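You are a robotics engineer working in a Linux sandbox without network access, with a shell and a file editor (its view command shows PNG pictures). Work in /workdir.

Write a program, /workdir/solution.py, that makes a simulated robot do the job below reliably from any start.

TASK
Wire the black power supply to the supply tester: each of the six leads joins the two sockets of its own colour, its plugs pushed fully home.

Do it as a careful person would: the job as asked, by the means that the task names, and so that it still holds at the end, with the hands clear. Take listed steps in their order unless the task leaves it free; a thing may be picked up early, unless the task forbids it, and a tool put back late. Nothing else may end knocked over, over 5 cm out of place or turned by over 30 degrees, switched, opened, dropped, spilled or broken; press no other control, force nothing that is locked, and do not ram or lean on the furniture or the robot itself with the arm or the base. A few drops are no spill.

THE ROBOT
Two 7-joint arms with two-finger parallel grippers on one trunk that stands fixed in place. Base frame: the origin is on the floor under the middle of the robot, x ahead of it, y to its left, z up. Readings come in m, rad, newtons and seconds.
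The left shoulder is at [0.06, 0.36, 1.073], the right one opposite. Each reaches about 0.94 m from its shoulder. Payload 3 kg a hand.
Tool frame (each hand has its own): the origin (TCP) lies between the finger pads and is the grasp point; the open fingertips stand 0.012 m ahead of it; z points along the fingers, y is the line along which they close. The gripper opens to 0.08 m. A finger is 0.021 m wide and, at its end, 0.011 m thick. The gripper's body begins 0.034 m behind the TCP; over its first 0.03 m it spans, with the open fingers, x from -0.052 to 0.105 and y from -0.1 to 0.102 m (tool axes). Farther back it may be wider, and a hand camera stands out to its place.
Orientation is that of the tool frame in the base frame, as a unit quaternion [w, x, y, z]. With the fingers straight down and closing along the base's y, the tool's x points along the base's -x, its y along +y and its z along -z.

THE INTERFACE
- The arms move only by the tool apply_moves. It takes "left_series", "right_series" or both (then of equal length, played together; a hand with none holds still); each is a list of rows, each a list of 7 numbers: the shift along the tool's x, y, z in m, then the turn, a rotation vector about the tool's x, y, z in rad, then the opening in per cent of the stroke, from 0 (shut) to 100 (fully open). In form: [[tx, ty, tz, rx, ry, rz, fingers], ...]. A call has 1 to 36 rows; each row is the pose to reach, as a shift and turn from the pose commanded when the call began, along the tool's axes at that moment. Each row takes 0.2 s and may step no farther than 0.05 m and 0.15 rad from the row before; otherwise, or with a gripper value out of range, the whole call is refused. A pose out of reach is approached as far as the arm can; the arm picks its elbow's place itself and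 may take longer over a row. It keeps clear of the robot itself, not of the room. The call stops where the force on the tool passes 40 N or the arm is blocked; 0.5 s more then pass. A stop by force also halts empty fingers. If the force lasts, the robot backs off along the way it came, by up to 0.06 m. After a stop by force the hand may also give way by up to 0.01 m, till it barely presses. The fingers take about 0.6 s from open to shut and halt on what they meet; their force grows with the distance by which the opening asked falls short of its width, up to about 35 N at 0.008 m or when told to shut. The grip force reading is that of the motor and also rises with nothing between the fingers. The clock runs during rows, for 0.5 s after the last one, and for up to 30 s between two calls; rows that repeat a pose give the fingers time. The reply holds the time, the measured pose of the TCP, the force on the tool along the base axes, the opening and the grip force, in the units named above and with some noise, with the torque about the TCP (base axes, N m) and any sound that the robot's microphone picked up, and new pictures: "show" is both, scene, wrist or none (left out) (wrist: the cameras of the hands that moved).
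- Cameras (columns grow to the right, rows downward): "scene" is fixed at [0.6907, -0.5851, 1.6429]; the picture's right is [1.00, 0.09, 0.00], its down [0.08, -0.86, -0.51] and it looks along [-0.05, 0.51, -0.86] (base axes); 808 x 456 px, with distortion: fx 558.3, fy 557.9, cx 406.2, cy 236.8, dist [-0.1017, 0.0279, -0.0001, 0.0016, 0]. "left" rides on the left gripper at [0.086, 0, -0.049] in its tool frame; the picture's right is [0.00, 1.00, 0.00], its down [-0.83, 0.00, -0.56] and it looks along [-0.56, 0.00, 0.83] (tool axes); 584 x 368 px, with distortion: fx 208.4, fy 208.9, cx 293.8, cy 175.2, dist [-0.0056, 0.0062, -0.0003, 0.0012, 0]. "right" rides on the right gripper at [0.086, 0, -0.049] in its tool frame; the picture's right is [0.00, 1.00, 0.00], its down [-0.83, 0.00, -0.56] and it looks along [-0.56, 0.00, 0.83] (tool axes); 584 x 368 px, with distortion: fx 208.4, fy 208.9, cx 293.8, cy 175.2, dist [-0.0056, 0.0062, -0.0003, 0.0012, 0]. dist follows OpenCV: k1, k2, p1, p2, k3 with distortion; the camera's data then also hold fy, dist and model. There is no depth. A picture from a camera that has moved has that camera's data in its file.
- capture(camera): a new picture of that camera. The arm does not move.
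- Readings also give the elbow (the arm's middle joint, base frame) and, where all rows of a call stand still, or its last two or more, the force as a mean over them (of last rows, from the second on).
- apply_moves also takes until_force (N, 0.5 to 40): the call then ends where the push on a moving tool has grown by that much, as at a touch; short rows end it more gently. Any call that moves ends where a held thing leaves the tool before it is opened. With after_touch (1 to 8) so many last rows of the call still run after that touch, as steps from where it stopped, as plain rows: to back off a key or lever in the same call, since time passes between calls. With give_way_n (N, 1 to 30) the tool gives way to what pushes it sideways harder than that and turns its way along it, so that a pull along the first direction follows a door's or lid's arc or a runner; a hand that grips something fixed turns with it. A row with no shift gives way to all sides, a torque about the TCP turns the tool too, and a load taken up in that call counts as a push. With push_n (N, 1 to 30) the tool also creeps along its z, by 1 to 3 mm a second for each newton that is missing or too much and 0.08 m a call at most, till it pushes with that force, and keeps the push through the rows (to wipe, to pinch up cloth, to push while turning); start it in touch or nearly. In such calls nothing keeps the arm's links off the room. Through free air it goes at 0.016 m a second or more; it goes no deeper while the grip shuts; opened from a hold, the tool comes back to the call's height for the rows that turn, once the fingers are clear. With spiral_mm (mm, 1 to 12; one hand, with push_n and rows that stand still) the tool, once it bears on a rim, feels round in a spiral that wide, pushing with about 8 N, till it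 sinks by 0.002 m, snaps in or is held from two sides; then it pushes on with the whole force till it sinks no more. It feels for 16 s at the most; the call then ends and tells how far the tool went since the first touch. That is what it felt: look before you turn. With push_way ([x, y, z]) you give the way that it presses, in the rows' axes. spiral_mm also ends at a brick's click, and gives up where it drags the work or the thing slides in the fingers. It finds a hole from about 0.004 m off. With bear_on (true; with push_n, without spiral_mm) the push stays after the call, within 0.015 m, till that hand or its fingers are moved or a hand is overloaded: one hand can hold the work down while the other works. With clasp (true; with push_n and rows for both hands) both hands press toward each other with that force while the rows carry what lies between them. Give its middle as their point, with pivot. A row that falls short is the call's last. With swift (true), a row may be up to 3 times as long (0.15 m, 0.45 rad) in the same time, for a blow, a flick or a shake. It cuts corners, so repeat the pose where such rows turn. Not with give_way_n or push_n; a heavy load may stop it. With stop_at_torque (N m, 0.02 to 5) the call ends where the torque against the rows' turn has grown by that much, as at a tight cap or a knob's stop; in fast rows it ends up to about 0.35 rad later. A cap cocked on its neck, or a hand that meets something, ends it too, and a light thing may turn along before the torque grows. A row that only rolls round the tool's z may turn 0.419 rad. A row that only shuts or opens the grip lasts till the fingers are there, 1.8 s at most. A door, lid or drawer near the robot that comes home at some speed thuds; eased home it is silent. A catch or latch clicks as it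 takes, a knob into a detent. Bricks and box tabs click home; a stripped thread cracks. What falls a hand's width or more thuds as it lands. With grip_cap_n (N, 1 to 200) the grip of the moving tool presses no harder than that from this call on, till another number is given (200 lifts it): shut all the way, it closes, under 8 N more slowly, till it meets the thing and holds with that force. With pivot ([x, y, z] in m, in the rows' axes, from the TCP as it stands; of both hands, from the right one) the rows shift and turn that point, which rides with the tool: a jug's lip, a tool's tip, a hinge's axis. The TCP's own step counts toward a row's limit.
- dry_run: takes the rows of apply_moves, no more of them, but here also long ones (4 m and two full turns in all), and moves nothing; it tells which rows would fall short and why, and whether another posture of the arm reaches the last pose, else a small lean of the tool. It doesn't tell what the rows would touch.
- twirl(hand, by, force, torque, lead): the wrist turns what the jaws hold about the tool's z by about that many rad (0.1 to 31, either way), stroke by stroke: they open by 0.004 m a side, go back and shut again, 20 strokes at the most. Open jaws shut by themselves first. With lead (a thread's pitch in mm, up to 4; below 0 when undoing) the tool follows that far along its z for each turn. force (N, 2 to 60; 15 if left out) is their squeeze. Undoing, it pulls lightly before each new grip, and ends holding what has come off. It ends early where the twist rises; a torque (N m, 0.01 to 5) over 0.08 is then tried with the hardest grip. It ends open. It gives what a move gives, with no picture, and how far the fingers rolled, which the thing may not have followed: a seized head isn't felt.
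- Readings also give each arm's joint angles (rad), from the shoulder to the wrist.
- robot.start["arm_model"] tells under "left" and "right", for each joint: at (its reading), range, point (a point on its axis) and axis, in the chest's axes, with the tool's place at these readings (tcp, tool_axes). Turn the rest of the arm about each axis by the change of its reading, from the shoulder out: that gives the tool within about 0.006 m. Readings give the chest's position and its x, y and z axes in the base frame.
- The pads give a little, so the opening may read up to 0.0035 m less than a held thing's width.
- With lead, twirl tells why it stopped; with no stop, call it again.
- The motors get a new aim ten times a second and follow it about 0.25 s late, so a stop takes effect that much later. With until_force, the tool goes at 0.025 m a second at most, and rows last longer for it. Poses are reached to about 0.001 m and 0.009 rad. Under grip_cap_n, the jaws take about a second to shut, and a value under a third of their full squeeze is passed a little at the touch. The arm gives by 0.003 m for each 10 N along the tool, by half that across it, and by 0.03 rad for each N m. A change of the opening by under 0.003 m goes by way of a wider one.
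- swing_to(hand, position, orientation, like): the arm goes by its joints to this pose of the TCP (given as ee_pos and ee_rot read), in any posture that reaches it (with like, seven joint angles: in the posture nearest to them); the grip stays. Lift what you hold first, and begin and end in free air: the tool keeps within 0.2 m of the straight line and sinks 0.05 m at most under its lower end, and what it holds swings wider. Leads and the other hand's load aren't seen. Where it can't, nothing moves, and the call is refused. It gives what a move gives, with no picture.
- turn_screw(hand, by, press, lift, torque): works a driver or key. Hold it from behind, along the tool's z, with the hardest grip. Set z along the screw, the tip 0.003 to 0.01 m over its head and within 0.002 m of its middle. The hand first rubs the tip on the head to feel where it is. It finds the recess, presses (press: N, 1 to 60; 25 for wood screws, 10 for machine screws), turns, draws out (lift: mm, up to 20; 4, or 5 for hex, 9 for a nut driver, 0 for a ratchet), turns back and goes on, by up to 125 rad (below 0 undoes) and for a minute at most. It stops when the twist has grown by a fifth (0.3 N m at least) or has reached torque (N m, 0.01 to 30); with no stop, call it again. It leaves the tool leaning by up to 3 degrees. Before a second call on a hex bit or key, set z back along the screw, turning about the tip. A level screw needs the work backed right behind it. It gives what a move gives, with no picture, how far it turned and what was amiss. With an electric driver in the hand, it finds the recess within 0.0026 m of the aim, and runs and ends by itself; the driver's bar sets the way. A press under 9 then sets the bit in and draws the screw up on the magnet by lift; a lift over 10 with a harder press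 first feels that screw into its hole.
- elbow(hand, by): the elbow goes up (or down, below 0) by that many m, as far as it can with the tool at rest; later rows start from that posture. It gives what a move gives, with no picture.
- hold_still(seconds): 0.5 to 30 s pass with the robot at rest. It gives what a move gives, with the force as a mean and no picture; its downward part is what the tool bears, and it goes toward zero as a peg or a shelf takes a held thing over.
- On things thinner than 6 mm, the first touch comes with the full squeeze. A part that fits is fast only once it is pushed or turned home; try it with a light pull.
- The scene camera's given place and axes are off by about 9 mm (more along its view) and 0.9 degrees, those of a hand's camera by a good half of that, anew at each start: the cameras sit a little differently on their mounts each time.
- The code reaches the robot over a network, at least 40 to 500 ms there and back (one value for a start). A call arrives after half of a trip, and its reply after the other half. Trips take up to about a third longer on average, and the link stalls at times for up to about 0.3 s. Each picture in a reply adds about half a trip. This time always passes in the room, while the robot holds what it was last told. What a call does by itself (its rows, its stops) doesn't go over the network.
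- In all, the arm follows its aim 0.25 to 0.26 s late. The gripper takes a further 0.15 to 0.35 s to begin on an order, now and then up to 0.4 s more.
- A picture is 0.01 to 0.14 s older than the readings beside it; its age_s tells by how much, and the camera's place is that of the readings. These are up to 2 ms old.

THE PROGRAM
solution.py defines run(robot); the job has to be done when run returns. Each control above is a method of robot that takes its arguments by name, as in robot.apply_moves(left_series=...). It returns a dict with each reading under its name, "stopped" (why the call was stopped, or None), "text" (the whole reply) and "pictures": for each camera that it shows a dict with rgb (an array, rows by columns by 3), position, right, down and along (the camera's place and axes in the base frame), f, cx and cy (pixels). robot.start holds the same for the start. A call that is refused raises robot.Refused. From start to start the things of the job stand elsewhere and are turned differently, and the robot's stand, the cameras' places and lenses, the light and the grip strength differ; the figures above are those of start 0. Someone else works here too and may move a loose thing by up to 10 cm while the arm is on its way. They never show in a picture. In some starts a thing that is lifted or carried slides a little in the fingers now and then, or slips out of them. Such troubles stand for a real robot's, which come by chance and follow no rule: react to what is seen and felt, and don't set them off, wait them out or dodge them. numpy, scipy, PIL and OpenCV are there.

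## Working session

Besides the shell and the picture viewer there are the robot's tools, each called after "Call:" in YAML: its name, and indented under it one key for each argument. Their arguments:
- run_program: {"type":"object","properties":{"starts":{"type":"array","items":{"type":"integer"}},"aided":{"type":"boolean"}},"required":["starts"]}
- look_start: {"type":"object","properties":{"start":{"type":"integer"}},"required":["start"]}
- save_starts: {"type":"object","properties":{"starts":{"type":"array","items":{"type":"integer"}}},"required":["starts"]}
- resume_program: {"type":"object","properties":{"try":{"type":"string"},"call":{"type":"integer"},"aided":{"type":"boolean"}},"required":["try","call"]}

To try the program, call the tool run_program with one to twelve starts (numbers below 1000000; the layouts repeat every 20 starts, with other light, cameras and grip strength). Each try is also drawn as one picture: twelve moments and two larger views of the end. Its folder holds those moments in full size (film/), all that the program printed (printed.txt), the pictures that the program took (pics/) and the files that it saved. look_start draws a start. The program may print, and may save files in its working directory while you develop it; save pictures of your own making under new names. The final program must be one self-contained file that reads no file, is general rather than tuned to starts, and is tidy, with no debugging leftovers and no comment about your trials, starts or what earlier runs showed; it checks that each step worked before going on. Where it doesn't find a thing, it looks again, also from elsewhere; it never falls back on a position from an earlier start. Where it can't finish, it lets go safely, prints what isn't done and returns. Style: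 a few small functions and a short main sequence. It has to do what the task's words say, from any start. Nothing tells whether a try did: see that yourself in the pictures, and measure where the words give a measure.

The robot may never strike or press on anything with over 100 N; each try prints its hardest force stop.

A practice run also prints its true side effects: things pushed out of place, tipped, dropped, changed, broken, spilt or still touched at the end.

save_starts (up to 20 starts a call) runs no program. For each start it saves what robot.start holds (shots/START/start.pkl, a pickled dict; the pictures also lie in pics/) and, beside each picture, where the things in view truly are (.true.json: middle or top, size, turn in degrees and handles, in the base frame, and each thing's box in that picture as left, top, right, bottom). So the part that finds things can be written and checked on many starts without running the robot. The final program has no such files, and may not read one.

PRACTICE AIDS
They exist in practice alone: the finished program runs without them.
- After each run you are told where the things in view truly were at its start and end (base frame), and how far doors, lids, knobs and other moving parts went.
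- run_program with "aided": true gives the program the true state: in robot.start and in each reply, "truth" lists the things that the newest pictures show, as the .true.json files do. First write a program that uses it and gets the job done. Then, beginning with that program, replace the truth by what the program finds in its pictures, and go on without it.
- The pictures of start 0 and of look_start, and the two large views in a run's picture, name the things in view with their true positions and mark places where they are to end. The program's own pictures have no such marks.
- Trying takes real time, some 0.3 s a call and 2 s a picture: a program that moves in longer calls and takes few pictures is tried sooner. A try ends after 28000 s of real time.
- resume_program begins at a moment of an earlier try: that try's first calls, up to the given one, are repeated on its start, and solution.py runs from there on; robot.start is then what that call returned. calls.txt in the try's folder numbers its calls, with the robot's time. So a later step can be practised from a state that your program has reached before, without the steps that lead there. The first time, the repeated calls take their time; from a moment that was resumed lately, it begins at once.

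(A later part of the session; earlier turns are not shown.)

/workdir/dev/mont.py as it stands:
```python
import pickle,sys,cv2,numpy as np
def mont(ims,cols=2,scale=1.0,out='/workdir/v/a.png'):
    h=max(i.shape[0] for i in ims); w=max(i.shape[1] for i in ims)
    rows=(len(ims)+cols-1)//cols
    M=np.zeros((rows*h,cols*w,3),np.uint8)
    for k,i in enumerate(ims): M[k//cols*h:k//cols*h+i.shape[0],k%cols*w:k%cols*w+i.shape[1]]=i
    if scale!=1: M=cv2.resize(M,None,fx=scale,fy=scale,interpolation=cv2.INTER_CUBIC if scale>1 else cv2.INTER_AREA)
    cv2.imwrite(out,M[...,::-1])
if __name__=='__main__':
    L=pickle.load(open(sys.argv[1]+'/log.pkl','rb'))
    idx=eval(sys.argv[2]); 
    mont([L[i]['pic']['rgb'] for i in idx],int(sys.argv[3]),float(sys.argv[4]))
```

```bash
cd /workdir && cat src/h_grasp.py src/i_steps.py; cat dev/hook.py dev/mk dev/n dev/show.py dev/lib.py
```

```text
# ---------------------------------------------------------------- grasps

def grip_on(tilt):
    """The tool in the frame of the plug that it holds."""
    return shift(-0.0165, 0, 0.008) @ lean(tilt)


def crowding(view, bench, tool, inner, opening, own):
    """The share of the fingers' landing places and closing sweep that other things take up."""
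    sweep = np.arange(inner, opening / 2 + 0.012, 0.001)
    taken = (view.labels >= 0) & ~own & (view.over_mat(0) | ~view.mask("white"))
    shares = []
    for side in (1, -1):
        spots = carry(tool, grid(np.linspace(-0.0105, 0.0105, 12), side * sweep, (0.0, 0.01)))
        spots[:, 2] = bench.height + 0.006
        shares.append(sample(taken.astype(np.uint8), view.project(spots)).mean())
    return max(shares)


def clear_tilts(bench, colour, plug, room=0.002):
    return [tilt for tilt in (30, 35, 40) if bench.clearance(plug @ grip_on(tilt), WIDTH[colour] + 0.01) > room]


def free_opening(view, bench, colour, plug, tilt):
    """The widest useful opening with which the fingers come down freely beside a plug, if any."""
    own = grown(silhouette(view, colour, plug), 0.002 * view.scale(plug[:3, 3]))
    for opening in WIDTH[colour] + np.array([0.014, 0.01, 0.006]):
        if crowding(view, bench, plug @ grip_on(tilt), WIDTH[colour] / 2 - 0.004, opening, own) < 0.04:
            return opening


def carry_route(bench, colour, device, plug, tilt):
    """The poses that the tool goes through from above a plug to its socket."""
    tool, socket = plug @ grip_on(tilt), bench.socket(device, colour)
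    above = raised(tool, bench.height + CARRY)
    return [above, tool, above, sighting_pose(bench, socket), socket @ grip_on(tilt)]


def sighting_pose(bench, socket):
    """Where the camera sees both a socket and the plug in the hand."""
    return raised(socket @ shift(-0.115) @ lean(42), bench.height + CARRY)


def trace_cable(view, bench, colour, plug):
    """Poses along the cable behind a plug, 1 cm apart, as far as it can be followed."""
    mask = cv2.GaussianBlur(np.float32(view.mask(colour)), (0, 0), 1)
    spot, trail = plug @ shift(-BODY - FAN, 0, -0.003), []
    turns, ray = np.radians(np.arange(-30, 31, 5)), grid(-np.arange(0.004, 0.025, 0.002), (0,), (0,))
    while len(trail) < 16:
        spots = [spot @ level((0, 0, 0), turn) for turn in turns]
        evidence = sample(mask, view.project([carry(s, ray) for s in spots])).mean(1) - 0.15 * np.abs(turns)
        if evidence.max() < 0.2:
            break
        spot = spots[np.argmax(evidence)] @ shift(-0.01)
        trail.append(spot)
    return trail


def cable_opening(view, bench, colour, tool):
    """The widest useful opening with which the fingers come down freely beside a cable, if any."""
    for opening in (0.024, 0.018, 0.013):
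        middle = carry(tool, grid((-0.016, 0.016), (-opening / 2, opening / 2), (0.0, 0.012)))
        middle[:, 2] = bench.height + 0.006
        own = (paint(np.zeros(view.labels.shape, np.uint8), [view.project(middle)]) > 0) & grown(view.mask(colour), 1)
        if crowding(view, bench, tool, 0.0, opening, own) < 0.04:
            return opening


def cable_grasps(view, bench, colour, plug, chance):
    """Tool poses that can pinch the cable behind a plug, the most promising first."""
    options = []
    for k, spot in enumerate(trace_cable(view, bench, colour, plug)):
        for turn, tilt in itertools.product((0, -25, 25, -45, 45), (30, 15, 0)):
            tool = level((*spot[:2, 3], bench.height), heading_of(spot) + np.radians(turn)) @ lean(tilt)
            tool = shift(z=-carry(tool, (-0.0105, 0, 0.012))[2] + bench.height) @ tool @ shift(0.0001 * tilt, 0, 0)
            tool[:2, 3] -= (carry(tool, (-0.0002 * tilt, 0, 0.01)) - spot[:3, 3])[:2]
            options.append((0.01 * abs(k - 0.7) + 0.0006 * abs(turn) + 0.0004 * abs(tilt - 20) + chance(), tool))
    tools = [tool for _, tool in sorted(options, key=lambda option: option[0])]
    return [tool for tool in tools if bench.clearance(tool, 0.024) > 0.003]


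def resting_places(view, bench, colour, plug, chance):
    """Free places for a plug from which it is easily picked up, the nearest first."""
    here, options = bench.local(plug), []
    own = grown(view.mask(colour), 1) & grown(silhouette(view, colour, plug), 3)
    taken = np.float32((view.labels >= 0) & ~own) * np.where(view.mask(colour), 0.5, 1).astype(np.float32)
    patch = grid(np.arange(-0.04, 0.012, 0.003), np.linspace(-1, 1, 21) * (WIDTH[colour] / 2 + 0.022), (0,))
    for x, y, turn in grid(np.arange(-0.2, -0.06, 0.01), np.arange(-0.2, 0.33, 0.01), np.radians((-30, -15, 0, 15, 30))):
        place = level((x, y, THICK / 2), turn)
        if 0.02 < distance(place, here) < 0.2:
            twist = abs(vector_of(between(here, place))[5])
            crowd = sample(taken, view.project(carry(bench.frame @ place, patch)), 1).mean()
            options.append((distance(place, here) + 0.03 * twist + 0.02 * abs(turn) + crowd + chance(), bench.frame @ place))
    places = [place for _, place in sorted(options, key=lambda option: option[0])]
    return [place for place in places[:400] if 30 in clear_tilts(bench, colour, place, 0.012)]


# ---------------------------------------------------------------- steps

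def survey(crew, colour):
    """Look over the bench, from several places if need be, for the loose plugs of a colour."""
    bench, best = crew.bench, (None, [])
    near = (0.02, 0.15) if crew.active is crew.arms[1] else (0.15, 0.02)
    for x, y, z in ((-0.17, near[0], 0.2), (-0.17, near[1], 0.2), (-0.23, -0.08, 0.16), (-0.23, 0.24, 0.16), (-0.1, 0.1, 0.25)):
        arm = crew.approach([bench.frame @ shift(x, y, z) @ lean(30)])
        if arm is None:
            continue
        view = arm.look()
        bench.find_tray(view)
        for device in DEVICES:
            bench.track(view, device)
        plugs = bench.loose_plugs(view, colour)
        if len(plugs) > len(best[1]):
            best = view, plugs
        if len(plugs) == len(bench.missing(colour)):
            break
    if not best[1]:
        raise Setback(f"no loose {colour} plug is to be seen")
    return best


def next_move(bench, colour, plugs):
    """Which plug goes to which device next: the move that spreads the springy lead the most."""
    plugs = sorted(plugs, key=lambda plug: -bench.local(plug)[1, 3])

    def spread(device):
        left = device == "supply"
        return (bench.local(bench.socket(device, colour))[1, 3] - bench.local(plugs[left - 1])[1, 3]) * (2 * left - 1)

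    device = max(bench.missing(colour), key=spread)
    return plugs[(device == "supply") - 1], device


def pinch(arm, tool, opening):
    """Lower the fingers to a grasp on the bench and shut them; returns the width."""
    arm.opening = opening
    over = shift(z=0.022) @ tool
    arm.go(raised(over, arm.aim[2, 3]))
    arm.go(over, until_force=6)
    arm.settle(over)
    arm.move(shift(z=-0.022) @ arm.aim, stride=0.003, until_force=6)
    note("pinch", opening, vector_of(between(tool, arm.pose)), arm.pose[2, 3], arm.reading("ft_force"))
    if arm.pose[2, 3] > tool[2, 3] + 0.003:
        raise Setback("the fingers came down on something")
    return arm.grip(0)


def release(arm, margin, *way_out):
    arm.grip(float(arm.reading("width")) + 2 * margin)
    arm.go(*way_out)
    arm.opening = 0.08


def lay_down(arm, bench, tool):
    """Carry what the fingers hold low over the bench, put it down and let go."""
    lift = max(arm.aim[2, 3], tool[2, 3] + 0.02)
    if arm.move(raised(arm.aim, lift), raised(tool, lift), until_force=3):
        note("laid")
    arm.move(shift(z=tool[2, 3] + 0.001 - arm.aim[2, 3]) @ arm.aim, until_force=5)
    release(arm, 0.005, raised(arm.aim, bench.height + CARRY))


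def centre_on_cable(view, colour, tool, height):
    """The grasp shifted across the cable to where a new picture shows it."""
    offsets = np.arange(-0.01, 0.0101, 0.0005)
    spots = carry(tool, grid((-0.007, -0.004, -0.001), offsets, (0.01,)))
    spots[:, 2] = height + 0.004
    hits = sample(np.float32(view.mask(colour)), view.project(spots)).reshape(3, -1).mean(0)
    if hits.sum() < 4:
        raise Setback(f"the {colour} cable is no longer where it was")
    return tool @ shift(0, np.average(offsets, weights=hits))


def relocate(crew, view, colour, device, plug, chance):
    """Draw a plug that cannot be picked where it lies to a better place, by its cable."""
    bench = crew.bench
    places = resting_places(view, bench, colour, plug, chance)[:60]
    places = list(itertools.compress(places, crew.reachable([p @ shift(0.02) @ grip_on(30) for p in places]))) if places else []
    tools = cable_grasps(view, bench, colour, plug, chance)
    tools = list(itertools.compress(tools, crew.reachable(tools))) if tools else []
    note("relocate", len(places), len(tools))
    tools = (tool for tool in tools if cable_opening(view, bench, colour, tool))
    for tool in itertools.islice(tools, 8):
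        ends = (place @ between(plug, tool) for place in places)
        end = next((end for end in ends if bench.clearance(end, 0.016) > 0.004), None)
        arm = end is not None and crew.approach([shift(z=HOVER) @ tool, tool, end])
        if arm:
            note("  cable", vector_of(bench.local(tool @ lean(0))), "to", vector_of(bench.local(end @ between(tool, plug))))
            view = arm.look()
            tool = centre_on_cable(view, colour, tool, bench.height)
            opening = cable_opening(view, bench, colour, tool) or 0.013
            width = pinch(arm, tool, opening)
            note("  width", width)
            if not 0.001 < width < 0.009:
                raise Setback(f"the fingers missed the {colour} cable")
            return lay_down(arm, bench, end)
    raise Setback(f"the {colour} lead offers no hold")


def pick(crew, view, colour, device, plug):
    """Take hold of a plug; returns the arm and the plug's pose in its hand, or else the newest sight of it."""
    bench = crew.bench
    for tilt in clear_tilts(bench, colour, plug):
        arm = crew.approach(carry_route(bench, colour, device, plug, tilt))
        if arm:
            break
    else:
        return None, view, plug
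    view = arm.look()
    seen = min(bench.loose_plugs(view, colour), key=lambda other: distance(other, plug), default=None)
    if seen is None or distance(seen, plug) > 0.015 or abs(vector_of(between(plug, seen))[5]) > 0.4:
        raise Setback(f"the {colour} plug is not where it was")
    tilt = min((other for other in clear_tilts(bench, colour, seen) if other >= tilt), default=None)
    opening = tilt and free_opening(view, bench, colour, seen, tilt)
    if not opening:
        return None, view, seen
    width = pinch(arm, seen @ grip_on(tilt), opening)
    note("  width", width, WIDTH[colour], tilt)
    if not -0.003 < width - WIDTH[colour] < 0.0005:
        raise Setback(f"the fingers closed to {width:.4f} m on the {colour} plug")
    held = between(arm.pose, seen)
    return arm, view, shift(held[0, 3], 0, held[2, 3]) @ np.linalg.inv(lean(tilt))


def check_hold(view, colour, held):
    """The plug's pose in the hand as a picture shows it."""
    plug, share = fit_plug(view, colour, view.tool @ held, (0.002, 0.002, 0.002, 0.01, 0.08, 0.02), reaches=(8, 4, 2))
    change = vector_of(between(view.tool @ held, plug))
    note("hold", share, (change[:3] * 1000).round(1), np.degrees(change[3:]).round(1), truth_error(colour, view.tool @ held))
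    return held


def push_home(arm, bench, colour, device, held, search):
    """Set the plug before its socket, feel for the opening and push; tells whether it latched."""
    socket = bench.socket(device, colour)
    ready = socket @ shift(-NOSE - 0.004) @ np.linalg.inv(held)
    over = pose(-0.004 * socket[:3, 0]) @ ready
    arm.go(raised(over, arm.aim[2, 3]), over, until_force=8)
    arm.go(ready)
    arm.settle(ready)
    note("ready", vector_of(between(socket, arm.pose @ held)), arm.reading("ft_force"))
    way = (socket[:3, 0] @ arm.aim[:3, :3]).tolist()
    arm.move(arm.aim, rest=3, push_n=20, push_way=way, spiral_mm=search)
    latched = "snap" in str(arm.reply.get("heard"))
    note("pushed", latched, vector_of(between(socket, arm.pose @ held)), arm.reading("ft_force"))
    return latched


def plug_in(crew, arm, colour, device, held):
    """Carry a held plug to its socket and push it home."""
    bench = crew.bench
    arm.go(raised(arm.aim, bench.height + CARRY), until_force=10)
    for search in (4, 6):
        view = arm.look(sighting_pose(bench, bench.socket(device, colour)), until_force=12)
        note("sight", arm.reading("ft_force"), arm.reading("width"))
        if abs(view.width - WIDTH[colour]) > 0.004:
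            raise Setback(f"the {colour} plug slipped out of the fingers")
        held = check_hold(view, colour, held)
        if not bench.track(view, device):
            raise Setback(f"the {device}'s sockets cannot be made out")
        if push_home(arm, bench, colour, device, held, search):
            socket = bench.socket(device, colour)
            bench.panels[device] = bench.panels[device] @ shift(between(socket, arm.pose @ held)[0, 3])
            bench.filled.add((device, colour))
            back = pose(-0.008 * socket[:3, 0]) @ arm.aim
            return release(arm, 0.003, raised(back, bench.height + SAFE))
        back = pose(-0.02 * bench.frame[:3, 0]) @ arm.aim
        arm.go(back, raised(back, bench.height + CARRY), until_force=12)
    raise Setback(f"the {colour} plug does not latch in the {device}")


def let_go(crew):
    """Put down whatever the working hand holds and lift it clear."""
    arm, bench = crew.active, crew.bench
    if arm and arm.opening == 0:
        x, y = bench.local(arm.aim)[:2, 3]
        tool = bench.frame @ shift(min(x, -0.11), y, THICK / 2) @ grip_on(30)
        lay_down(arm, bench, tool)
    elif arm:
        arm.move(raised(arm.aim, bench.height + SAFE))
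        arm.opening = 0.08


def wire(crew, colour):
    """Join both plugs of a lead to their sockets, looking again after every setback."""
    bench, setbacks = crew.bench, 0
    dice = np.random.default_rng(len(bench.filled))
    for _ in range(10):
        if not bench.missing(colour):
            return
        try:
            view, plugs = survey(crew, colour)
            plug, device = next_move(bench, colour, plugs)
            note("MOVE", colour, device, vector_of(bench.local(plug))[[0, 1, 5]])
            arm, view, plug = pick(crew, view, colour, device, plug)
            if arm:
                plug_in(crew, arm, colour, device, plug)
            else:
                relocate(crew, view, colour, device, plug, lambda: 0.01 * setbacks * dice.random())
        except Setback as setback:
            note("SETBACK", setback)
            print(f"Trying again: {setback}.")
            setbacks += 1
            let_go(crew)


def run(robot):
    crew = Crew(robot)
    for colour in COLOURS:
        wire(crew, colour)
    crew.approach([crew.bench.frame @ shift(-0.17, 0.1, 0.2) @ lean(30)]).look()
    print(sorted(crew.bench.filled))

# ================================================================ DEV HOOKS
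import pickle as _pickle, time as _time, traceback as _tb
LOG = []
NOW = {}
_View_init = View.__init__
def _init(self, picture, mount=np.zeros(6), tool=None, width=0.08):
    _View_init(self, picture, mount, tool, width)
    self.index = len(LOG)
    LOG.append(dict(pic=picture, mount=mount, tool=tool, width=width, truth=NOW.get('truth'), tag='>'.join(f.name for f in _tb.extract_stack()[-5:-1]), time=NOW.get('time'), call=NOW.get('n')))
View.__init__ = _init
np.set_printoptions(suppress=True, linewidth=200)
NOTES = []
def note(*a):
    NOTES.append(' '.join(map(str, ['[%s %.0f v%d]' % (NOW.get('n'), NOW.get('time', 0), len(LOG) - 1), *[np.round(x, 4) if isinstance(x, (np.ndarray, float, np.floating)) else x for x in a]])))
def truth_error(colour, plug):
    T = [t for t in NOW.get('truth') or [] if t['name'] == colour + ' plug']
    if not T: return ''
    t = min(T, key=lambda t: np.linalg.norm(t['centre'] - plug[:3, 3]))
    e = vector_of(between(level(t['centre'], np.radians(t['yaw'] + 90)) @ shift(0.0125), plug))
    return 'err %s %.0f tilt %s' % ((e[:3] * 1000).round(1), np.degrees(e[5]), t['tilt'])
class Spy:
    def __init__(self, robot):
        self.r, self.start, self.Refused = robot, robot.start, robot.Refused
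        NOW.update(n=0, time=robot.start['time'], truth=robot.start.get('truth'))
    def __getattr__(self, name):
        def call(**kw):
            r = getattr(self.r, name)(**kw)
            NOW['n'] += 1
            NOW['time'] = r.get('time', NOW['time'])
            if r.get('truth'): NOW['truth'] = r['truth']
            if name != 'dry_run' and (r.get('stopped') or r.get('heard')):
                note('  ', name, r.get('heard'), str(r.get('stopped'))[:110], [l[:80] for l in r['text'].split('\n') if 'first touch' in l])
            return r
        return call
_run = run
def run(robot):
    t = _time.process_time()
    try:
        _run(Spy(robot))
    except Exception:
        print(_tb.format_exc()); note(_tb.format_exc())
    finally:
        note('cpu', _time.process_time() - t)
        for e in LOG:
            e['pic'] = dict(e['pic'], rgb=cv2.imencode('.png', e['pic']['rgb'])[1])
        _pickle.dump(LOG, open('log.pkl', 'wb'))
        open('notes.txt', 'w').write('\n'.join(NOTES) + '\n')
#!/bin/bash
cd /workdir; cat src/[a-z]_*.py "$@" dev/hook.py > solution.py
#!/bin/bash
# dev/n run from to
grep -v "\] track\|\] travel\|apply_moves snap\|\] ready" /workdir/runs/$1/notes.txt | sed 's/  */ /g' | cut -c1-${4:-150} | sed -n "${2:-1},${3:-200}p"
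from lib import *
L=loadlog(sys.argv[1]); idx=eval(sys.argv[2]); ims=[]
for i in idx:
    im=L[i]['pic']['rgb'].copy(); cv2.putText(im,'v%d c%s'%(i,L[i]['call']),(5,20),0,0.6,(0,255,255),2); ims.append(im)
    if len(sys.argv)>5: ims.append(labimg(view_of(L[i])))
mont(ims,int(sys.argv[3]),float(sys.argv[4]))
import glob,sys,pickle,json,time
sys.path.insert(0,'/workdir/dev')
from mont import mont
exec(compile(''.join(open(f).read() for f in sorted(glob.glob('/workdir/src/[a-z]_*.py'))),'sol','exec'))
PAL=np.array([dict(white=[255,255,255],blue=[40,90,255],green=[0,200,0],red=[255,0,0],yellow=[255,220,0],purple=[170,50,220])[c] for c in COLOURS]+[[90,40,40],[30,30,30]],np.uint8)
def note(*a): print(*a)
def truth_error(*a): return ''
def labimg(v): return PAL[v.labels]
def start(i): return pickle.load(open(f'/workdir/shots/{i}/start.pkl','rb'))
def rpose(r,h):
    return pose(r[h+'_ee_pos'],Rotation.from_quat(np.roll(r[h+'_ee_rot'],-1)).as_rotvec())
def loadlog(run):
    L=pickle.load(open(f'/workdir/runs/{run}/log.pkl','rb'))
    for e in L: e['pic']=dict(e['pic'],rgb=cv2.imdecode(e['pic']['rgb'],1))
    return L
def view_of(e,mount=None): return View(e['pic'],e['mount'] if mount is None else mount,e['tool'],e['width'])
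def truth_plugs(truth,colour):
    return [level(t['centre'],np.radians(t['yaw']+90))@shift(0.0125) for t in truth if t['name']==colour+' plug']
def draw_plug(img,v,colour,plug,k=1,col=(0,255,255)):
    for part in plug_parts(colour):
        h=cv2.convexHull(np.round((v.project(carry(plug,part))*k+(k-1)/2)*16).astype(np.int32))
        cv2.polylines(img,[h],True,col,1,cv2.LINE_AA,4)
class FakeRobot:
    def __init__(s,i): s.start=start(i%20)
def fake_crew(i,tester,supply,filled=()):
    c=Crew(FakeRobot(i)); c.bench.panels=dict(tester=level(tester[:3],tester[3]),supply=level(supply[:3],supply[3])); c.bench.filled=set(filled); return c
np.set_printoptions(suppress=True,linewidth=200,precision=3)
```

```bash
cd /workdir && ls runs runs/007_start0 runs/007_start0/film | head -80; ls start0/pics; cat start0/pics/000_scene.true.json 2>/dev/null | head -50
```

```text
runs:
002_start0
003_start0
004_start0
005_start0
005_start16
006_start0
007_start0
007_start13
007_start5
007_start8

runs/007_start0:
calls.txt
film
film.png
log.pkl
notes.txt
pics
printed.txt
solution.py

runs/007_start0/film:
00_0s.png
01_45s.png
02_70s.png
03_111s.png
04_170s.png
05_240s.png
06_303s.png
07_441s.png
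08_637s.png
09_838s.png
10_933s.png
11_1058s.png
000_left.json
000_left.png
000_right.json
000_right.png
000_scene.json
000_scene.png
```

View /workdir/start0/pics/000_scene.png

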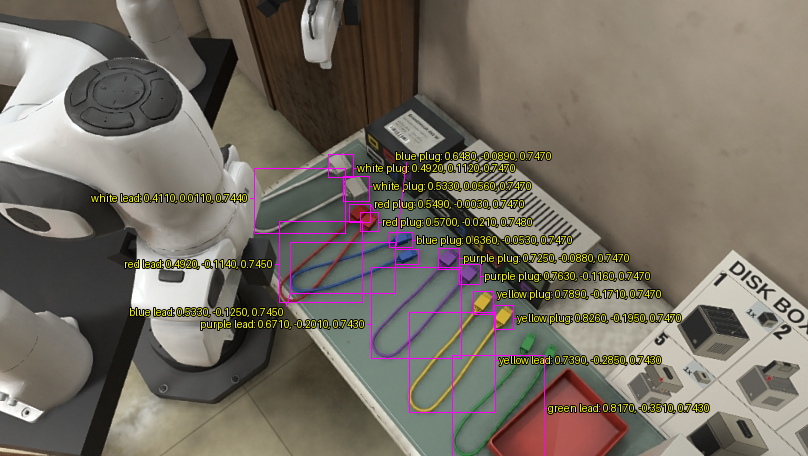

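View /workdir/runs/007_start0/film.png

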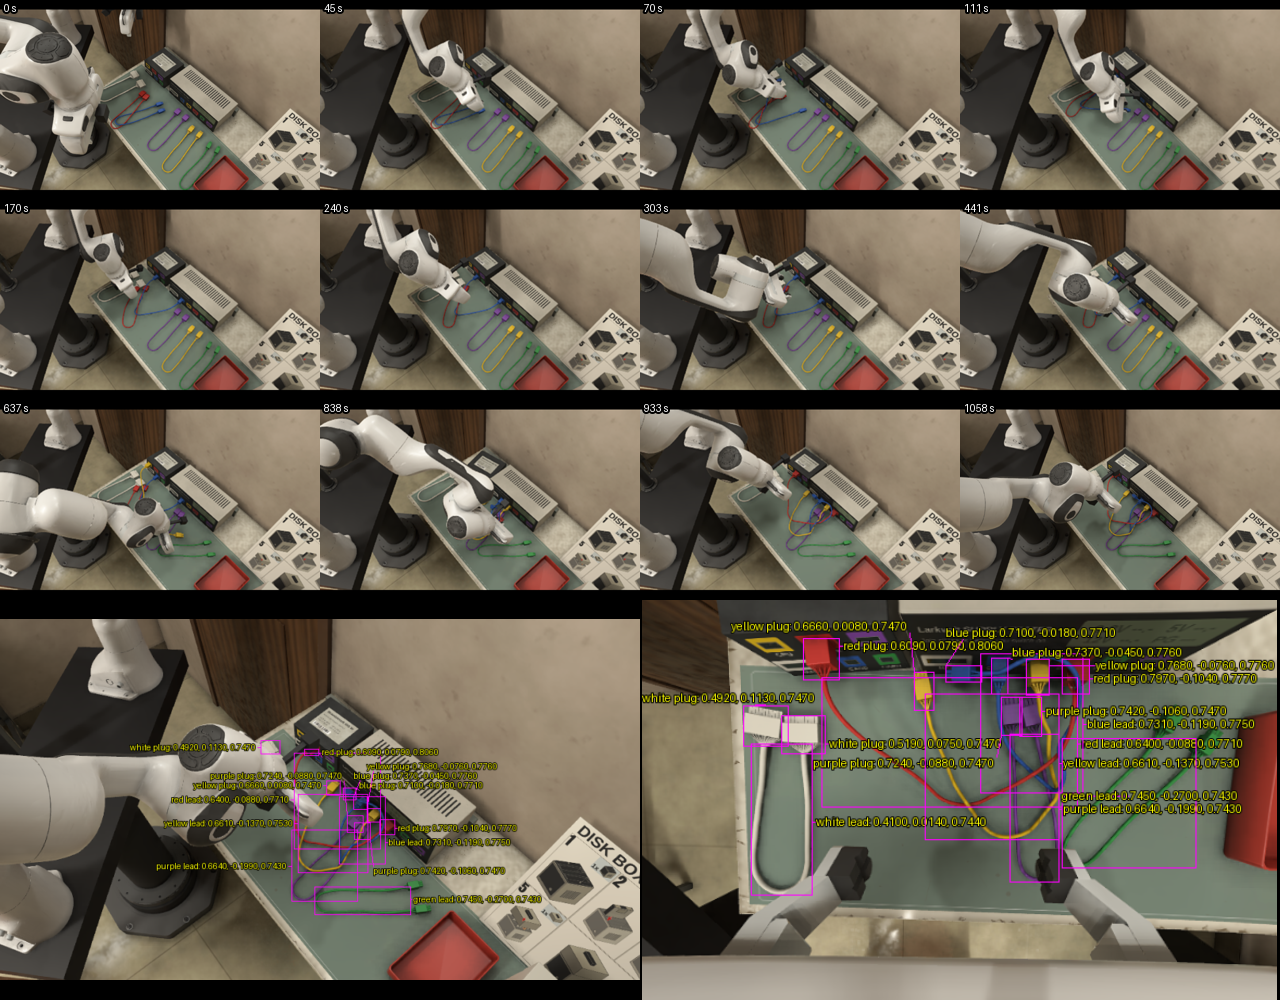

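```bash
cd /workdir && dev/n 007_start0 1 200 170
```

```text
[14 28 v7] mount left 5 [ 0.0009 0.0052 -0.0074 0.0058 0.0055 0.0147] 0.1667 [array([ 0.7848, -0.0751, 0.7413, 0.8096]), array([0.5996, 0.0968, 0.7413, 0.8048])]
[16 40 v8] plug blue 0.8842 0.9231 [-0.075 0.1188 0.0073 -0.0679 0.0303 -0.3684] err [-0.2 0.3 1.5] -1 tilt 90
[16 40 v8] plug blue 0.8703 0.8571 [-0.0921 0.0853 0.0072 -0.0822 -0.0048 -0.3345] err [ 0.5 -0.2 1.5] -2 tilt 90
[16 40 v8] MOVE blue supply [-0.075 0.1188 -0.3692]
[18 45 v9] plug blue 0.88 0.8132 [-0.0927 0.086 0.007 -0.0899 -0.0393 -0.2279] err [-0.3 0.3 1.3] 4 tilt 90
[18 45 v9] plug blue 0.8685 0.9688 [-0.0762 0.119 0.0066 -0.0397 -0.0817 -0.3629] err [-1.4 0. 0.9] -0 tilt 90
[24 58 v9] pinch 0.03 [-0. 0.0015 -0.0002 0.0006 -0.0004 0.0028] 0.7569 [0.2 0.6 1. ]
[25 60 v9] width 0.0149 0.016 30
[28 71 v10] sight [-0.3 0.3 -0.4] 0.0145
[28 71 v10] hold 0.6667 [ 0.4 -0.5 -1. ] [ 0. -4.1 -0.6] err [-1.3 0.5 2.8] 1 tilt 103
[34 89 v10] pushed True [ 0.0128 0.0017 -0.0001 0.0024 0.0159 -0.0282] [-1.6 1.1 0.2]
[38 97 v11] plug blue 0.9192 0.978 [-0.0741 0.0677 0.0073 -0.0611 0.0123 -0.8317] err [ 0.3 -0.1 1.6] -1 tilt 90
[38 97 v11] MOVE blue tester [-0.0741 0.0677 -0.8316]
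[40 102 v12] plug blue 0.934 0.9468 [-0.075 0.0688 0.0066 -0.0537 -0.0837 -0.7991] err [-1.1 0.1 0.9] 1 tilt 90
[46 115 v12] pinch 0.03 [ 0.0013 0.0007 0.0001 0.0026 -0.0016 -0.0039] 0.7573 [ 0.5 -0.9 0.3]
[47 117 v12] width 0.0146 0.016 30
[50 125 v13] sight [ 0.3 -0.4 -0.6] 0.0146
[50 125 v13] hold 0.8182 [ 1.1 -0.6 -1.5] [-0.1 -3.7 -1.1] err [-1.8 -0.1 3.2] 1 tilt 102
[56 141 v13] pushed True [-0.0009 0.0006 0.0002 0.0014 0.022 -0.0024] [-1.4 0.9 -0.3]
[60 150 v14] plug white 0.8862 0.8571 [-0.0554 0.3376 0.0075 -0.0281 -0.0266 -0.191 ] err [ 0.6 -0.4 1.8] -1 tilt 90
[60 150 v14] plug white 0.8531 0.6696 [-0.067 0.2711 0.0074 -0.0056 -0.0259 -0.1606] err [ 0.3 -0.7 1.7] 1 tilt 90
[60 150 v14] MOVE white tester [-0.067 0.2711 -0.1606]
[62 155 v15] plug white 0.9376 0.9764 [-0.0678 0.2711 0.0069 -0.0059 -0.0349 -0.1692] err [-0.4 -0.9 1.1] 0 tilt 90
[62 155 v15] plug white 0.8379 0.7565 [-0.056 0.3393 0.0061 -0.1295 -0.0225 -0.1703] err [-0.2 1.2 0.4] 0 tilt 90
[62 155 v15] relocate 60 150
[63 160 v15] cable [-0.1425 0.2838 0.0147 -0.0221 -0.2612 -0.1682] to [-0.1 0.32 0.0075 -0. -0. -0. ]
[70 174 v16] apply_moves None stopped in row 7 (left hand): the force on the tool changed by as much as was asked; the commanded pose now li []
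[70 174 v16] pinch 0.024 [ 0.0024 0.0005 -0.0065 -0.0033 -0.001 -0.0022] 0.7629 [ 0. -0.2 0.2]
[70 174 v16] SETBACK the fingers came down on something
[73 179 v17] plug white 0.8736 0.9358 [-0.055 0.3395 0.0074 -0.1562 0.0061 -0.1934] err [0.7 1.2 1.7] -1 tilt 90
[73 179 v17] plug white 0.8589 0.6957 [-0.0658 0.273 0.0071 -0.0543 -0.0303 -0.1439] err [-0.1 0.5 1.4] -0 tilt 90
[73 179 v17] MOVE white tester [-0.0658 0.273 -0.1431]
[75 185 v18] plug white 0.9166 0.9688 [-0.067 0.2727 0.0069 -0.0027 -0.0611 -0.1479] err [-1.2 -0. 1.2] -0 tilt 90
[75 185 v18] plug white 0.8513 0.7364 [-0.0562 0.3393 0.0063 -0.0905 -0.0558 -0.1766] err [-0.4 0.9 0.6] 0 tilt 90
[75 185 v18] relocate 60 150
[76 191 v18] cable [-0.142 0.2839 0.0171 -0.0387 -0.5226 -0.1446] to [-0.08 0.3 0.0075 -0. 0. 0.5236]
[83 204 v19] apply_moves None stopped in row 8 (left hand): the force on the tool changed by as much as was asked; the commanded pose now li []
[83 204 v19] pinch 0.024 [ 0.0005 0.0008 -0.0022 -0.0048 -0.0057 0.0038] 0.7606 [-0.8 0.1 1.2]
[84 207 v19] width 0.0
[84 207 v19] SETBACK the fingers missed the white cable
[85 208 v19] apply_moves None stopped in row 1 (left hand): the held thing left the tool; the commanded pose is now the measured one []
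[86 210 v19] apply_moves None stopped in row 1 (left hand): the force on the tool changed by as much as was asked; the commanded pose now li []
[90 217 v20] plug white 0.877 0.7807 [-0.0644 0.2805 0.007 -0.0936 -0.0574 -0.1241] err [0.7 0.5 1.3] -1 tilt 90
[90 217 v20] plug white 0.8751 0.8421 [-0.0546 0.3397 0.0074 -0.1638 -0.0422 -0.2027] err [0.8 1.5 1.7] -1 tilt 90
[90 217 v20] MOVE white tester [-0.0644 0.2805 -0.1214]
[92 222 v21] plug white 0.9387 0.9609 [-0.0657 0.2797 0.0069 -0.0015 -0.0431 -0.1124] err [-0.4 -0.5 1.2] -0 tilt 90
[92 222 v21] plug white 0.8884 0.807 [-0.0559 0.3396 0.0055 -0.0784 -0.0358 -0.1772] err [-0.5 1.1 -0.3] 0 tilt 90
[98 235 v21] apply_moves None stopped in row 7 (left hand): the force on the tool changed by as much as was asked; the commanded pose now li []
[98 235 v21] pinch 0.051 [ 0.0044 0.0015 -0.0075 -0.0006 -0.0017 -0.0047] 0.7655 [-0.3 0. 1.1]
[98 235 v21] SETBACK the fingers came down on something
[101 241 v22] plug white 0.8877 0.7364 [-0.0645 0.2801 0.0072 -0.0679 -0.0614 -0.1267] err [0.9 0.1 1.5] -1 tilt 90
[101 241 v22] plug white 0.8516 0.8091 [-0.0549 0.339 0.0074 -0.1307 -0.015 -0.1939] err [0.8 0.8 1.6] -1 tilt 90
[101 241 v22] MOVE white tester [-0.0645 0.2801 -0.1247]
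[103 246 v23] plug white 0.9315 0.9385 [-0.0663 0.2798 0.0068 -0.0152 -0.0739 -0.1103] err [-0.8 -0.3 1.1] -0 tilt 90
[103 246 v23] plug white 0.9124 0.8729 [-0.0565 0.3395 0.0053 0.0018 -0.1136 -0.2 ] err [-0.9 1. -0.4] -1 tilt 90
[109 260 v23] apply_moves None stopped in row 8 (left hand): the force on the tool changed by as much as was asked; the commanded pose now li []
[109 260 v23] pinch 0.051 [ 0.0048 -0.0016 -0.0049 -0.0051 -0.0023 0.0027] 0.7634 [0.1 0.1 0.5]
[109 260 v23] SETBACK the fingers came down on something
[112 265 v24] plug white 0.892 0.7281 [-0.0647 0.2802 0.0072 -0.0572 -0.042 -0.1132] err [1. 0.1 1.4] -0 tilt 90
[112 265 v24] plug white 0.8123 0.9123 [-0.0546 0.3412 0.0073 -0.1838 -0.0355 -0.1966] err [0.4 2.1 1.6] -1 tilt 90
[112 265 v24] MOVE white tester [-0.0647 0.2802 -0.112 ]
[114 271 v25] plug white 0.9429 0.9535 [-0.0662 0.2801 0.0068 -0.0057 -0.0763 -0.1068] err [-0.5 -0.2 1. ] 0 tilt 90
[114 271 v25] plug white 0.8716 0.7438 [-0.0563 0.3408 0.0058 -0.0933 -0.0585 -0.1695] err [-1.1 1.3 0.1] 0 tilt 90
[120 284 v25] apply_moves None stopped in row 7 (left hand): the force on the tool changed by as much as was asked; the commanded pose now li []
[120 284 v25] pinch 0.051 [ 0.0037 -0.0001 -0.0059 -0.0052 -0. -0.002 ] 0.7637 [-0.1 0.2 1. ]
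[120 284 v25] SETBACK the fingers came down on something
[123 290 v26] plug green 0.7928 0.7093 [-0.0397 -0.2087 0.0071 0.0614 -0.0232 0.3111] 
[123 290 v26] plug green 0.7637 0.7529 [-0.0507 -0.1707 0.0072 0.0389 -0.0273 0.3047] 
[123 290 v26] MOVE green supply [-0.0507 -0.1707 0.3042]
[141 336 v31] mount right 5 [ 0.0051 0.0047 -0.0109 -0.0011 -0.0075 -0.0059] 0.1719 [array([ 0.7867, -0.0746, 0.7413, 0.8067]), array([0.6098, 0.1074, 0.7413, 0.7859])]
[145 356 v32] plug green 0.8604 0.701 [-0.0516 -0.1714 0.0068 0.0113 -0.0901 0.2701] 
[145 356 v32] plug green 0.8381 0.8817 [-0.0394 -0.209 0.0072 -0.0584 -0.1022 0.3045] 
[148 365 v32] apply_moves None stopped in row 6 (right hand): the force on the tool changed by as much as was asked; the commanded pose now l []
[148 365 v32] pinch 0.03 [ 0.007 0.0017 -0.0116 -0.0049 -0.0067 -0.0046] 0.7703 [0.4 1.3 0.6]
[148 365 v32] SETBACK the fingers came down on something
[151 371 v33] plug green 0.8172 0.7349 [-0.0397 -0.2088 0.0072 -0.0239 -0.0089 0.2661] 
[151 371 v33] plug green 0.809 0.9881 [-0.0507 -0.1712 0.0072 -0.0775 0.0157 0.2552] 
[151 371 v33] MOVE green supply [-0.0507 -0.1712 0.2544]
[151 371 v33] relocate 60 194
[152 380 v33] cable [-0.1041 -0.1869 0.0171 0.0666 -0.5207 0.2485] to [-0.08 -0.17 0.0075 0. 0. -0.5236]
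[157 390 v34] apply_moves None stopped in row 8 (right hand): the force on the tool changed by as much as was asked; the commanded pose now l []
[157 390 v34] pinch 0.024 [ 0.0038 -0.0003 -0.0073 -0.0093 -0.0038 -0.0008] 0.7666 [-1. -0.7 2.1]
[157 390 v34] SETBACK the fingers came down on something
[160 397 v35] plug green 0.8075 0.9765 [-0.0509 -0.171 0.0073 -0.0712 0.0047 0.2538] 
[160 397 v35] plug green 0.8051 0.9643 [-0.04 -0.209 0.0072 -0.04 0.0157 0.253 ] 
[160 397 v35] MOVE green supply [-0.0509 -0.171 0.2534]
[160 397 v35] relocate 60 193
[161 411 v35] cable [-0.1043 -0.1866 0.0171 0.0663 -0.5208 0.2476] to [-0.07 -0.16 0.0075 0. 0. -0.5236]
[168 424 v36] apply_moves None stopped in row 8 (right hand): the force on the tool changed by as much as was asked; the commanded pose now l []
[168 424 v36] pinch 0.024 [ 0.0046 0.0022 -0.0067 -0.0145 -0.0035 -0.0104] 0.7665 [-1. 0.3 2. ]
[168 424 v36] SETBACK the fingers came down on something
[171 431 v37] plug green 0.8121 0.9518 [-0.0504 -0.1713 0.0072 -0.0686 -0.0234 0.2777] 
[171 431 v37] plug green 0.8104 0.8929 [-0.0392 -0.2092 0.0072 -0.0344 0.0054 0.2561] 
[171 431 v37] MOVE green supply [-0.0504 -0.1713 0.2783]
[171 431 v37] relocate 60 194
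[174 451 v37] cable [-0.0941 -0.1848 0.0171 -0.0185 -0.5234 -0.0692] to [-0.08 -0.17 0.0075 -0. 0. -0.5236]
[181 465 v38] apply_moves None stopped in row 8 (right hand): the force on the tool changed by as much as was asked; the commanded pose now l []
[181 465 v38] pinch 0.024 [ 0.0035 -0.0005 -0.0061 -0.0118 -0.0016 -0.002 ] 0.7654 [-0.6 -0.1 0.6]
[181 465 v38] SETBACK the fingers came down on something
[184 471 v39] plug green 0.8025 0.9639 [-0.0509 -0.1709 0.0072 -0.077 0.0128 0.2706] 
[184 471 v39] plug green 0.7939 0.8675 [-0.0396 -0.2088 0.0071 -0.0251 -0.0219 0.2894] 
[184 471 v39] MOVE green supply [-0.0509 -0.1709 0.2699]
[184 471 v39] relocate 60 193
[185 482 v39] cable [-0.1042 -0.1867 0.0147 -0.0218 -0.2612 -0.1655] to [-0.07 -0.16 0.0075 -0. 0. -0.5236]
[192 495 v40] pinch 0.024 [ 0.0002 0.0002 -0.0025 0.0001 -0.0016 0.002 ] 0.7584 [ 0.6 -1. 3.8]
[193 497 v40] width 0.0034
[194 501 v40] laid
[199 511 v41] plug yellow 0.8659 0.8925 [-0.0538 -0.068 0.0071 -0.064 -0.0853 0.1894] err [ 1.5 -2.3 1.4] 1 tilt 90
[199 511 v41] plug yellow 0.8642 0.9785 [-0.0423 -0.1101 0.007 -0.0686 -0.0969 0.1761] err [ 1.9 -2. 1.2] 2 tilt 90
[199 511 v41] MOVE yellow supply [-0.0538 -0.068 0.1924]
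[203 525 v42] plug yellow 0.9093 0.9271 [-0.0544 -0.0677 0.0072 0.0236 -0.0701 0.1716] err [ 0.9 -1.9 1.5] 0 tilt 90
[203 525 v42] plug yellow 0.8875 0.9894 [-0.0429 -0.1104 0.0069 -0.1259 -0.0807 0.1676] err [ 1.3 -2.2 1.1] 2 tilt 90
[209 538 v42] pinch 0.034 [-0.0013 0.0008 0.0003 0.0008 0.0015 0.0002] 0.7558 [-0.1 -0.5 0. ]
[210 540 v42] width 0.0188 0.02 35
[213 562 v43] sight [-0.4 -0.7 -0.5] 0.0189
[213 562 v43] hold 0.9016 [ 0.2 -1.9 -1.2] [-0. -4.1 0.1] err [0.4 0.4 2.6] 0 tilt 96
[219 577 v43] pushed True [-0.0009 0.0017 0.0005 -0.001 0.0308 0.007 ] [-1.2 -1.8 -1.1]
[225 590 v44] plug yellow 0.8881 0.9149 [-0.1036 -0.029 0.0071 -0.0278 -0.0582 -1.2615] err [2.8 1.2 0.3] -0 tilt 86
[225 590 v44] MOVE yellow tester [-0.1036 -0.029 -1.2622]
[225 590 v44] relocate 60 232
[228 608 v44] cable [-0.129 0.0422 0.0147 -0.1538 -0.2309 -1.1679] to [-0.1 -0.05 0.0075 0. 0. -0.5236]
[235 621 v45] pinch 0.024 [-0.0014 -0.0015 0.0003 -0.0013 -0.0006 0.0071] 0.7553 [-0.4 0.2 -0.2]
[236 623 v45] width 0.0036
[237 628 v45] laid
[238 630 v45] apply_moves None stopped in row 1 (right hand): the force on the tool changed by as much as was asked; the commanded pose now l []
[242 642 v46] plug yellow 0.8707 0.9895 [-0.1493 -0.0414 0.0073 -0.1169 0.0277 -1.1996] err [2.2 0.1 0.5] 1 tilt 89
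[242 642 v46] MOVE yellow tester [-0.1493 -0.0414 -1.1988]
[242 642 v46] relocate 60 240
[243 651 v46] cable [-0.1696 0.0105 0.0147 -0.1569 -0.2296 -1.1916] to [-0.13 -0.05 0.0075 -0. -0. -0.5236]
[250 664 v47] pinch 0.013 [-0.0005 -0.0012 -0.0008 -0.0006 0.0022 -0.0006] 0.7566 [ 0. -1.3 1.3]
[251 666 v47] width 0.0039
[252 669 v47] laid
[253 671 v47] apply_moves None stopped in row 1 (right hand): the force on the tool changed by as much as was asked; the commanded pose now l []
[257 678 v48] plug yellow 0.8736 1.0 [-0.1511 -0.004 0.0073 -0.1198 -0.0465 -0.8706] err [ 1.6 -0.6 0.5] 1 tilt 93
[257 678 v48] MOVE yellow tester [-0.1511 -0.004 -0.8678]
[261 693 v49] plug yellow 0.8936 0.9792 [-0.1512 -0.0041 0.0073 -0.0153 -0.0535 -0.887 ] err [ 1.6 -0.7 0.5] 0 tilt 93
[261 693 v49] relocate 60 105
[264 709 v49] cable [-0.192 0.0473 0.0147 -0.1276 -0.2407 -0.969 ] to [-0.13 -0.05 0.0075 -0. 0. -0.5236]
[271 722 v50] pinch 0.024 [-0.0001 0.0011 -0.0003 -0.0008 -0.0022 0.0038] 0.7562 [-0.4 0.9 -1.4]
[272 724 v50] width 0.0037
[273 729 v50] laid
[274 731 v50] apply_moves None stopped in row 1 (right hand): the force on the tool changed by as much as was asked; the commanded pose now l []
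[278 738 v51] plug yellow 0.8724 0.9896 [-0.1603 -0.0126 0.0072 -0.1444 -0.0176 -0.8483] err [1.5 0.1 0.5] 3 tilt 92
[278 738 v51] MOVE yellow tester [-0.1603 -0.0126 -0.8453]
[282 753 v52] plug yellow 0.9048 0.9899 [-0.1602 -0.0121 0.007 -0.0429 -0.0808 -0.8867] err [1.2 0.5 0.2] 0 tilt 92
[288 766 v52] pinch 0.034 [ 0.0013 0.0011 -0.0012 0.0018 0.0023 -0.0007] 0.7585 [-0.1 -0.1 -0.3]
[289 768 v52] width 0.0192 0.02 40
[292 777 v53] sight [-0.2 0.1 -0.3] 0.0192
[292 777 v53] hold 0.9298 [-0.4 -1.6 -1.5] [-0. -3.3 -0.5] err [ 1.3 -0.3 0.7] 0 tilt 95
[298 792 v53] pushed True [-0.0012 0.0018 -0.001 0.0064 0.0148 -0.0009] [-0.5 -0.5 -1.3]
[302 800 v54] plug red 0.6365 0.6022 [-0.1027 0.2672 0.0072 0.013 -0.0215 0.4119] err [ 1. -2.8 1.5] -2 tilt 90
[302 800 v54] plug red 0.5471 0.8438 [-0.068 0.2403 0.007 0.0204 0.0686 0.458 ] err [ 0.4 -2.3 0.3] 2 tilt 90
[302 800 v54] MOVE red tester [-0.068 0.2403 0.4593]
[304 807 v55] plug red 0.6761 0.5979 [-0.1033 0.2686 0.0071 0.0513 -0.0864 0.4331] err [ 1. -1.3 1.4] -1 tilt 90
[304 807 v55] plug red 0.6173 0.81 [-0.0685 0.2409 0.0074 0.0027 -0.0075 0.4364] err [ 0.1 -1.5 0.7] 0 tilt 90
[310 820 v55] pinch 0.029 [ 0.0006 -0.0002 -0.001 0.0021 -0.0019 -0.0001] 0.7579 [0.2 1.3 1.4]
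[311 822 v55] width 0.0225 0.023 30
[313 838 v55] apply_moves pop, pop None []
[314 839 v56] sight [-0.5 0.8 -0.7] 0.0223
[314 839 v56] hold 0.6885 [ 1. -1.7 -0.9] [-0. -5.3 -0.5] err [-0.3 0.7 3.5] 1 tilt 102
[320 857 v56] pushed True [-0.0004 0.0011 0.0007 0.0098 0.0157 0.0012] [ 0.2 -0.2 -0.6]
[324 866 v57] plug red 0.8372 0.9688 [-0.115 0.2202 0.0073 -0.024 0.0846 1.2498] err [-1.4 -1.9 1.5] 1 tilt 90
[324 866 v57] MOVE red supply [-0.115 0.2202 1.2517]
[326 872 v58] plug red 0.8526 1.0 [-0.1152 0.2214 0.0075 -0.0069 0.0075 1.2412] err [-0.4 -1.3 1.7] 0 tilt 90
[332 885 v58] pinch 0.037 [ 0.0011 0.0001 -0. 0.001 -0.0026 -0.005 ] 0.7573 [ 0.6 -0.7 -0.8]
[333 887 v58] width 0.0226 0.023 30
[336 895 v59] sight [ 0.7 -0.2 0.5] 0.0226
[336 895 v59] hold 0.8793 [ 1.2 -1.6 -1.7] [ 0. -3.4 0.4] err [-0.8 -0.4 4.2] 0 tilt 102
[342 914 v59] pushed True [ 0.0096 0.0158 0.0006 0.0237 0.0631 -0.1049] [-1.1 0.6 -0.7]
[360 957 v64] SETBACK no loose purple plug is to be seen
[371 980 v69] SETBACK no loose purple plug is to be seen
[382 1005 v74] SETBACK no loose purple plug is to be seen
[393 1029 v79] SETBACK no loose purple plug is to be seen
[404 1052 v84] SETBACK no loose purple plug is to be seen
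[407 1058 v85] cpu 133.8293
```

```bash
cd /workdir && sed -n 300,316p runs/007_start0/calls.txt | cut -c1-260; grep "^\[30[0-9]\|^\[31[0-4]" runs/007_start0/notes.txt | cut -c1-170; python3 dev/show.py 007_start0 "[54,55,56,57]" 2 1.4
```

```text
300 795.8 s apply_moves
301 798.9 s apply_moves
302 800.0 s apply_moves
303 805.9 s apply_moves
304 807.0 s apply_moves
305 810.2 s apply_moves
306 813.5 s apply_moves
307 814.8 s apply_moves
308 816.2 s apply_moves
309 817.7 s apply_moves
310 820.3 s apply_moves
311 822.0 s apply_moves
312 826.1 s apply_moves
313 837.8 s apply_moves
314 839.1 s apply_moves
315 846.2 s apply_moves
316 847.4 s apply_moves
[301 799 v53] travel right False 0.0029 [ 1.2  0.4 -0.9  2.1  1.3  0.6  1.6]
[302 800 v54] track supply 69 [ 0.0002 -0.0001  0.0004]
[302 800 v54] track tester 85 [0.0009 0.0002 0.0012]
[302 800 v54] plug red 0.6365 0.6022 [-0.1027  0.2672  0.0072  0.013  -0.0215  0.4119] err [ 1.  -2.8  1.5] -2 tilt 90
[302 800 v54] plug red 0.5471 0.8438 [-0.068   0.2403  0.007   0.0204  0.0686  0.458 ] err [ 0.4 -2.3  0.3] 2 tilt 90
[302 800 v54] MOVE red tester [-0.068   0.2403  0.4593]
[303 806 v54] travel right False 0.0025 [ 1.3  0.7 -0.6  2.   1.5  0.6  1.3]
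[304 807 v55] plug red 0.6761 0.5979 [-0.1033  0.2686  0.0071  0.0513 -0.0864  0.4331] err [ 1.  -1.3  1.4] -1 tilt 90
[304 807 v55] plug red 0.6173 0.81 [-0.0685  0.2409  0.0074  0.0027 -0.0075  0.4364] err [ 0.1 -1.5  0.7] 0 tilt 90
[310 820 v55] pinch 0.029 [ 0.0006 -0.0002 -0.001   0.0021 -0.0019 -0.0001] 0.7579 [0.2 1.3 1.4]
[311 822 v55]   width 0.0225 0.023 30
[313 838 v55]    apply_moves pop, pop None []
[314 839 v56] sight [-0.5  0.8 -0.7] 0.0223
[314 839 v56] hold 0.6885 [ 1.  -1.7 -0.9] [-0.  -5.3 -0.5] err [-0.3  0.7  3.5] 1 tilt 102
[314 839 v56] track tester 90 [ 0.0002 -0.     -0.0007]
```

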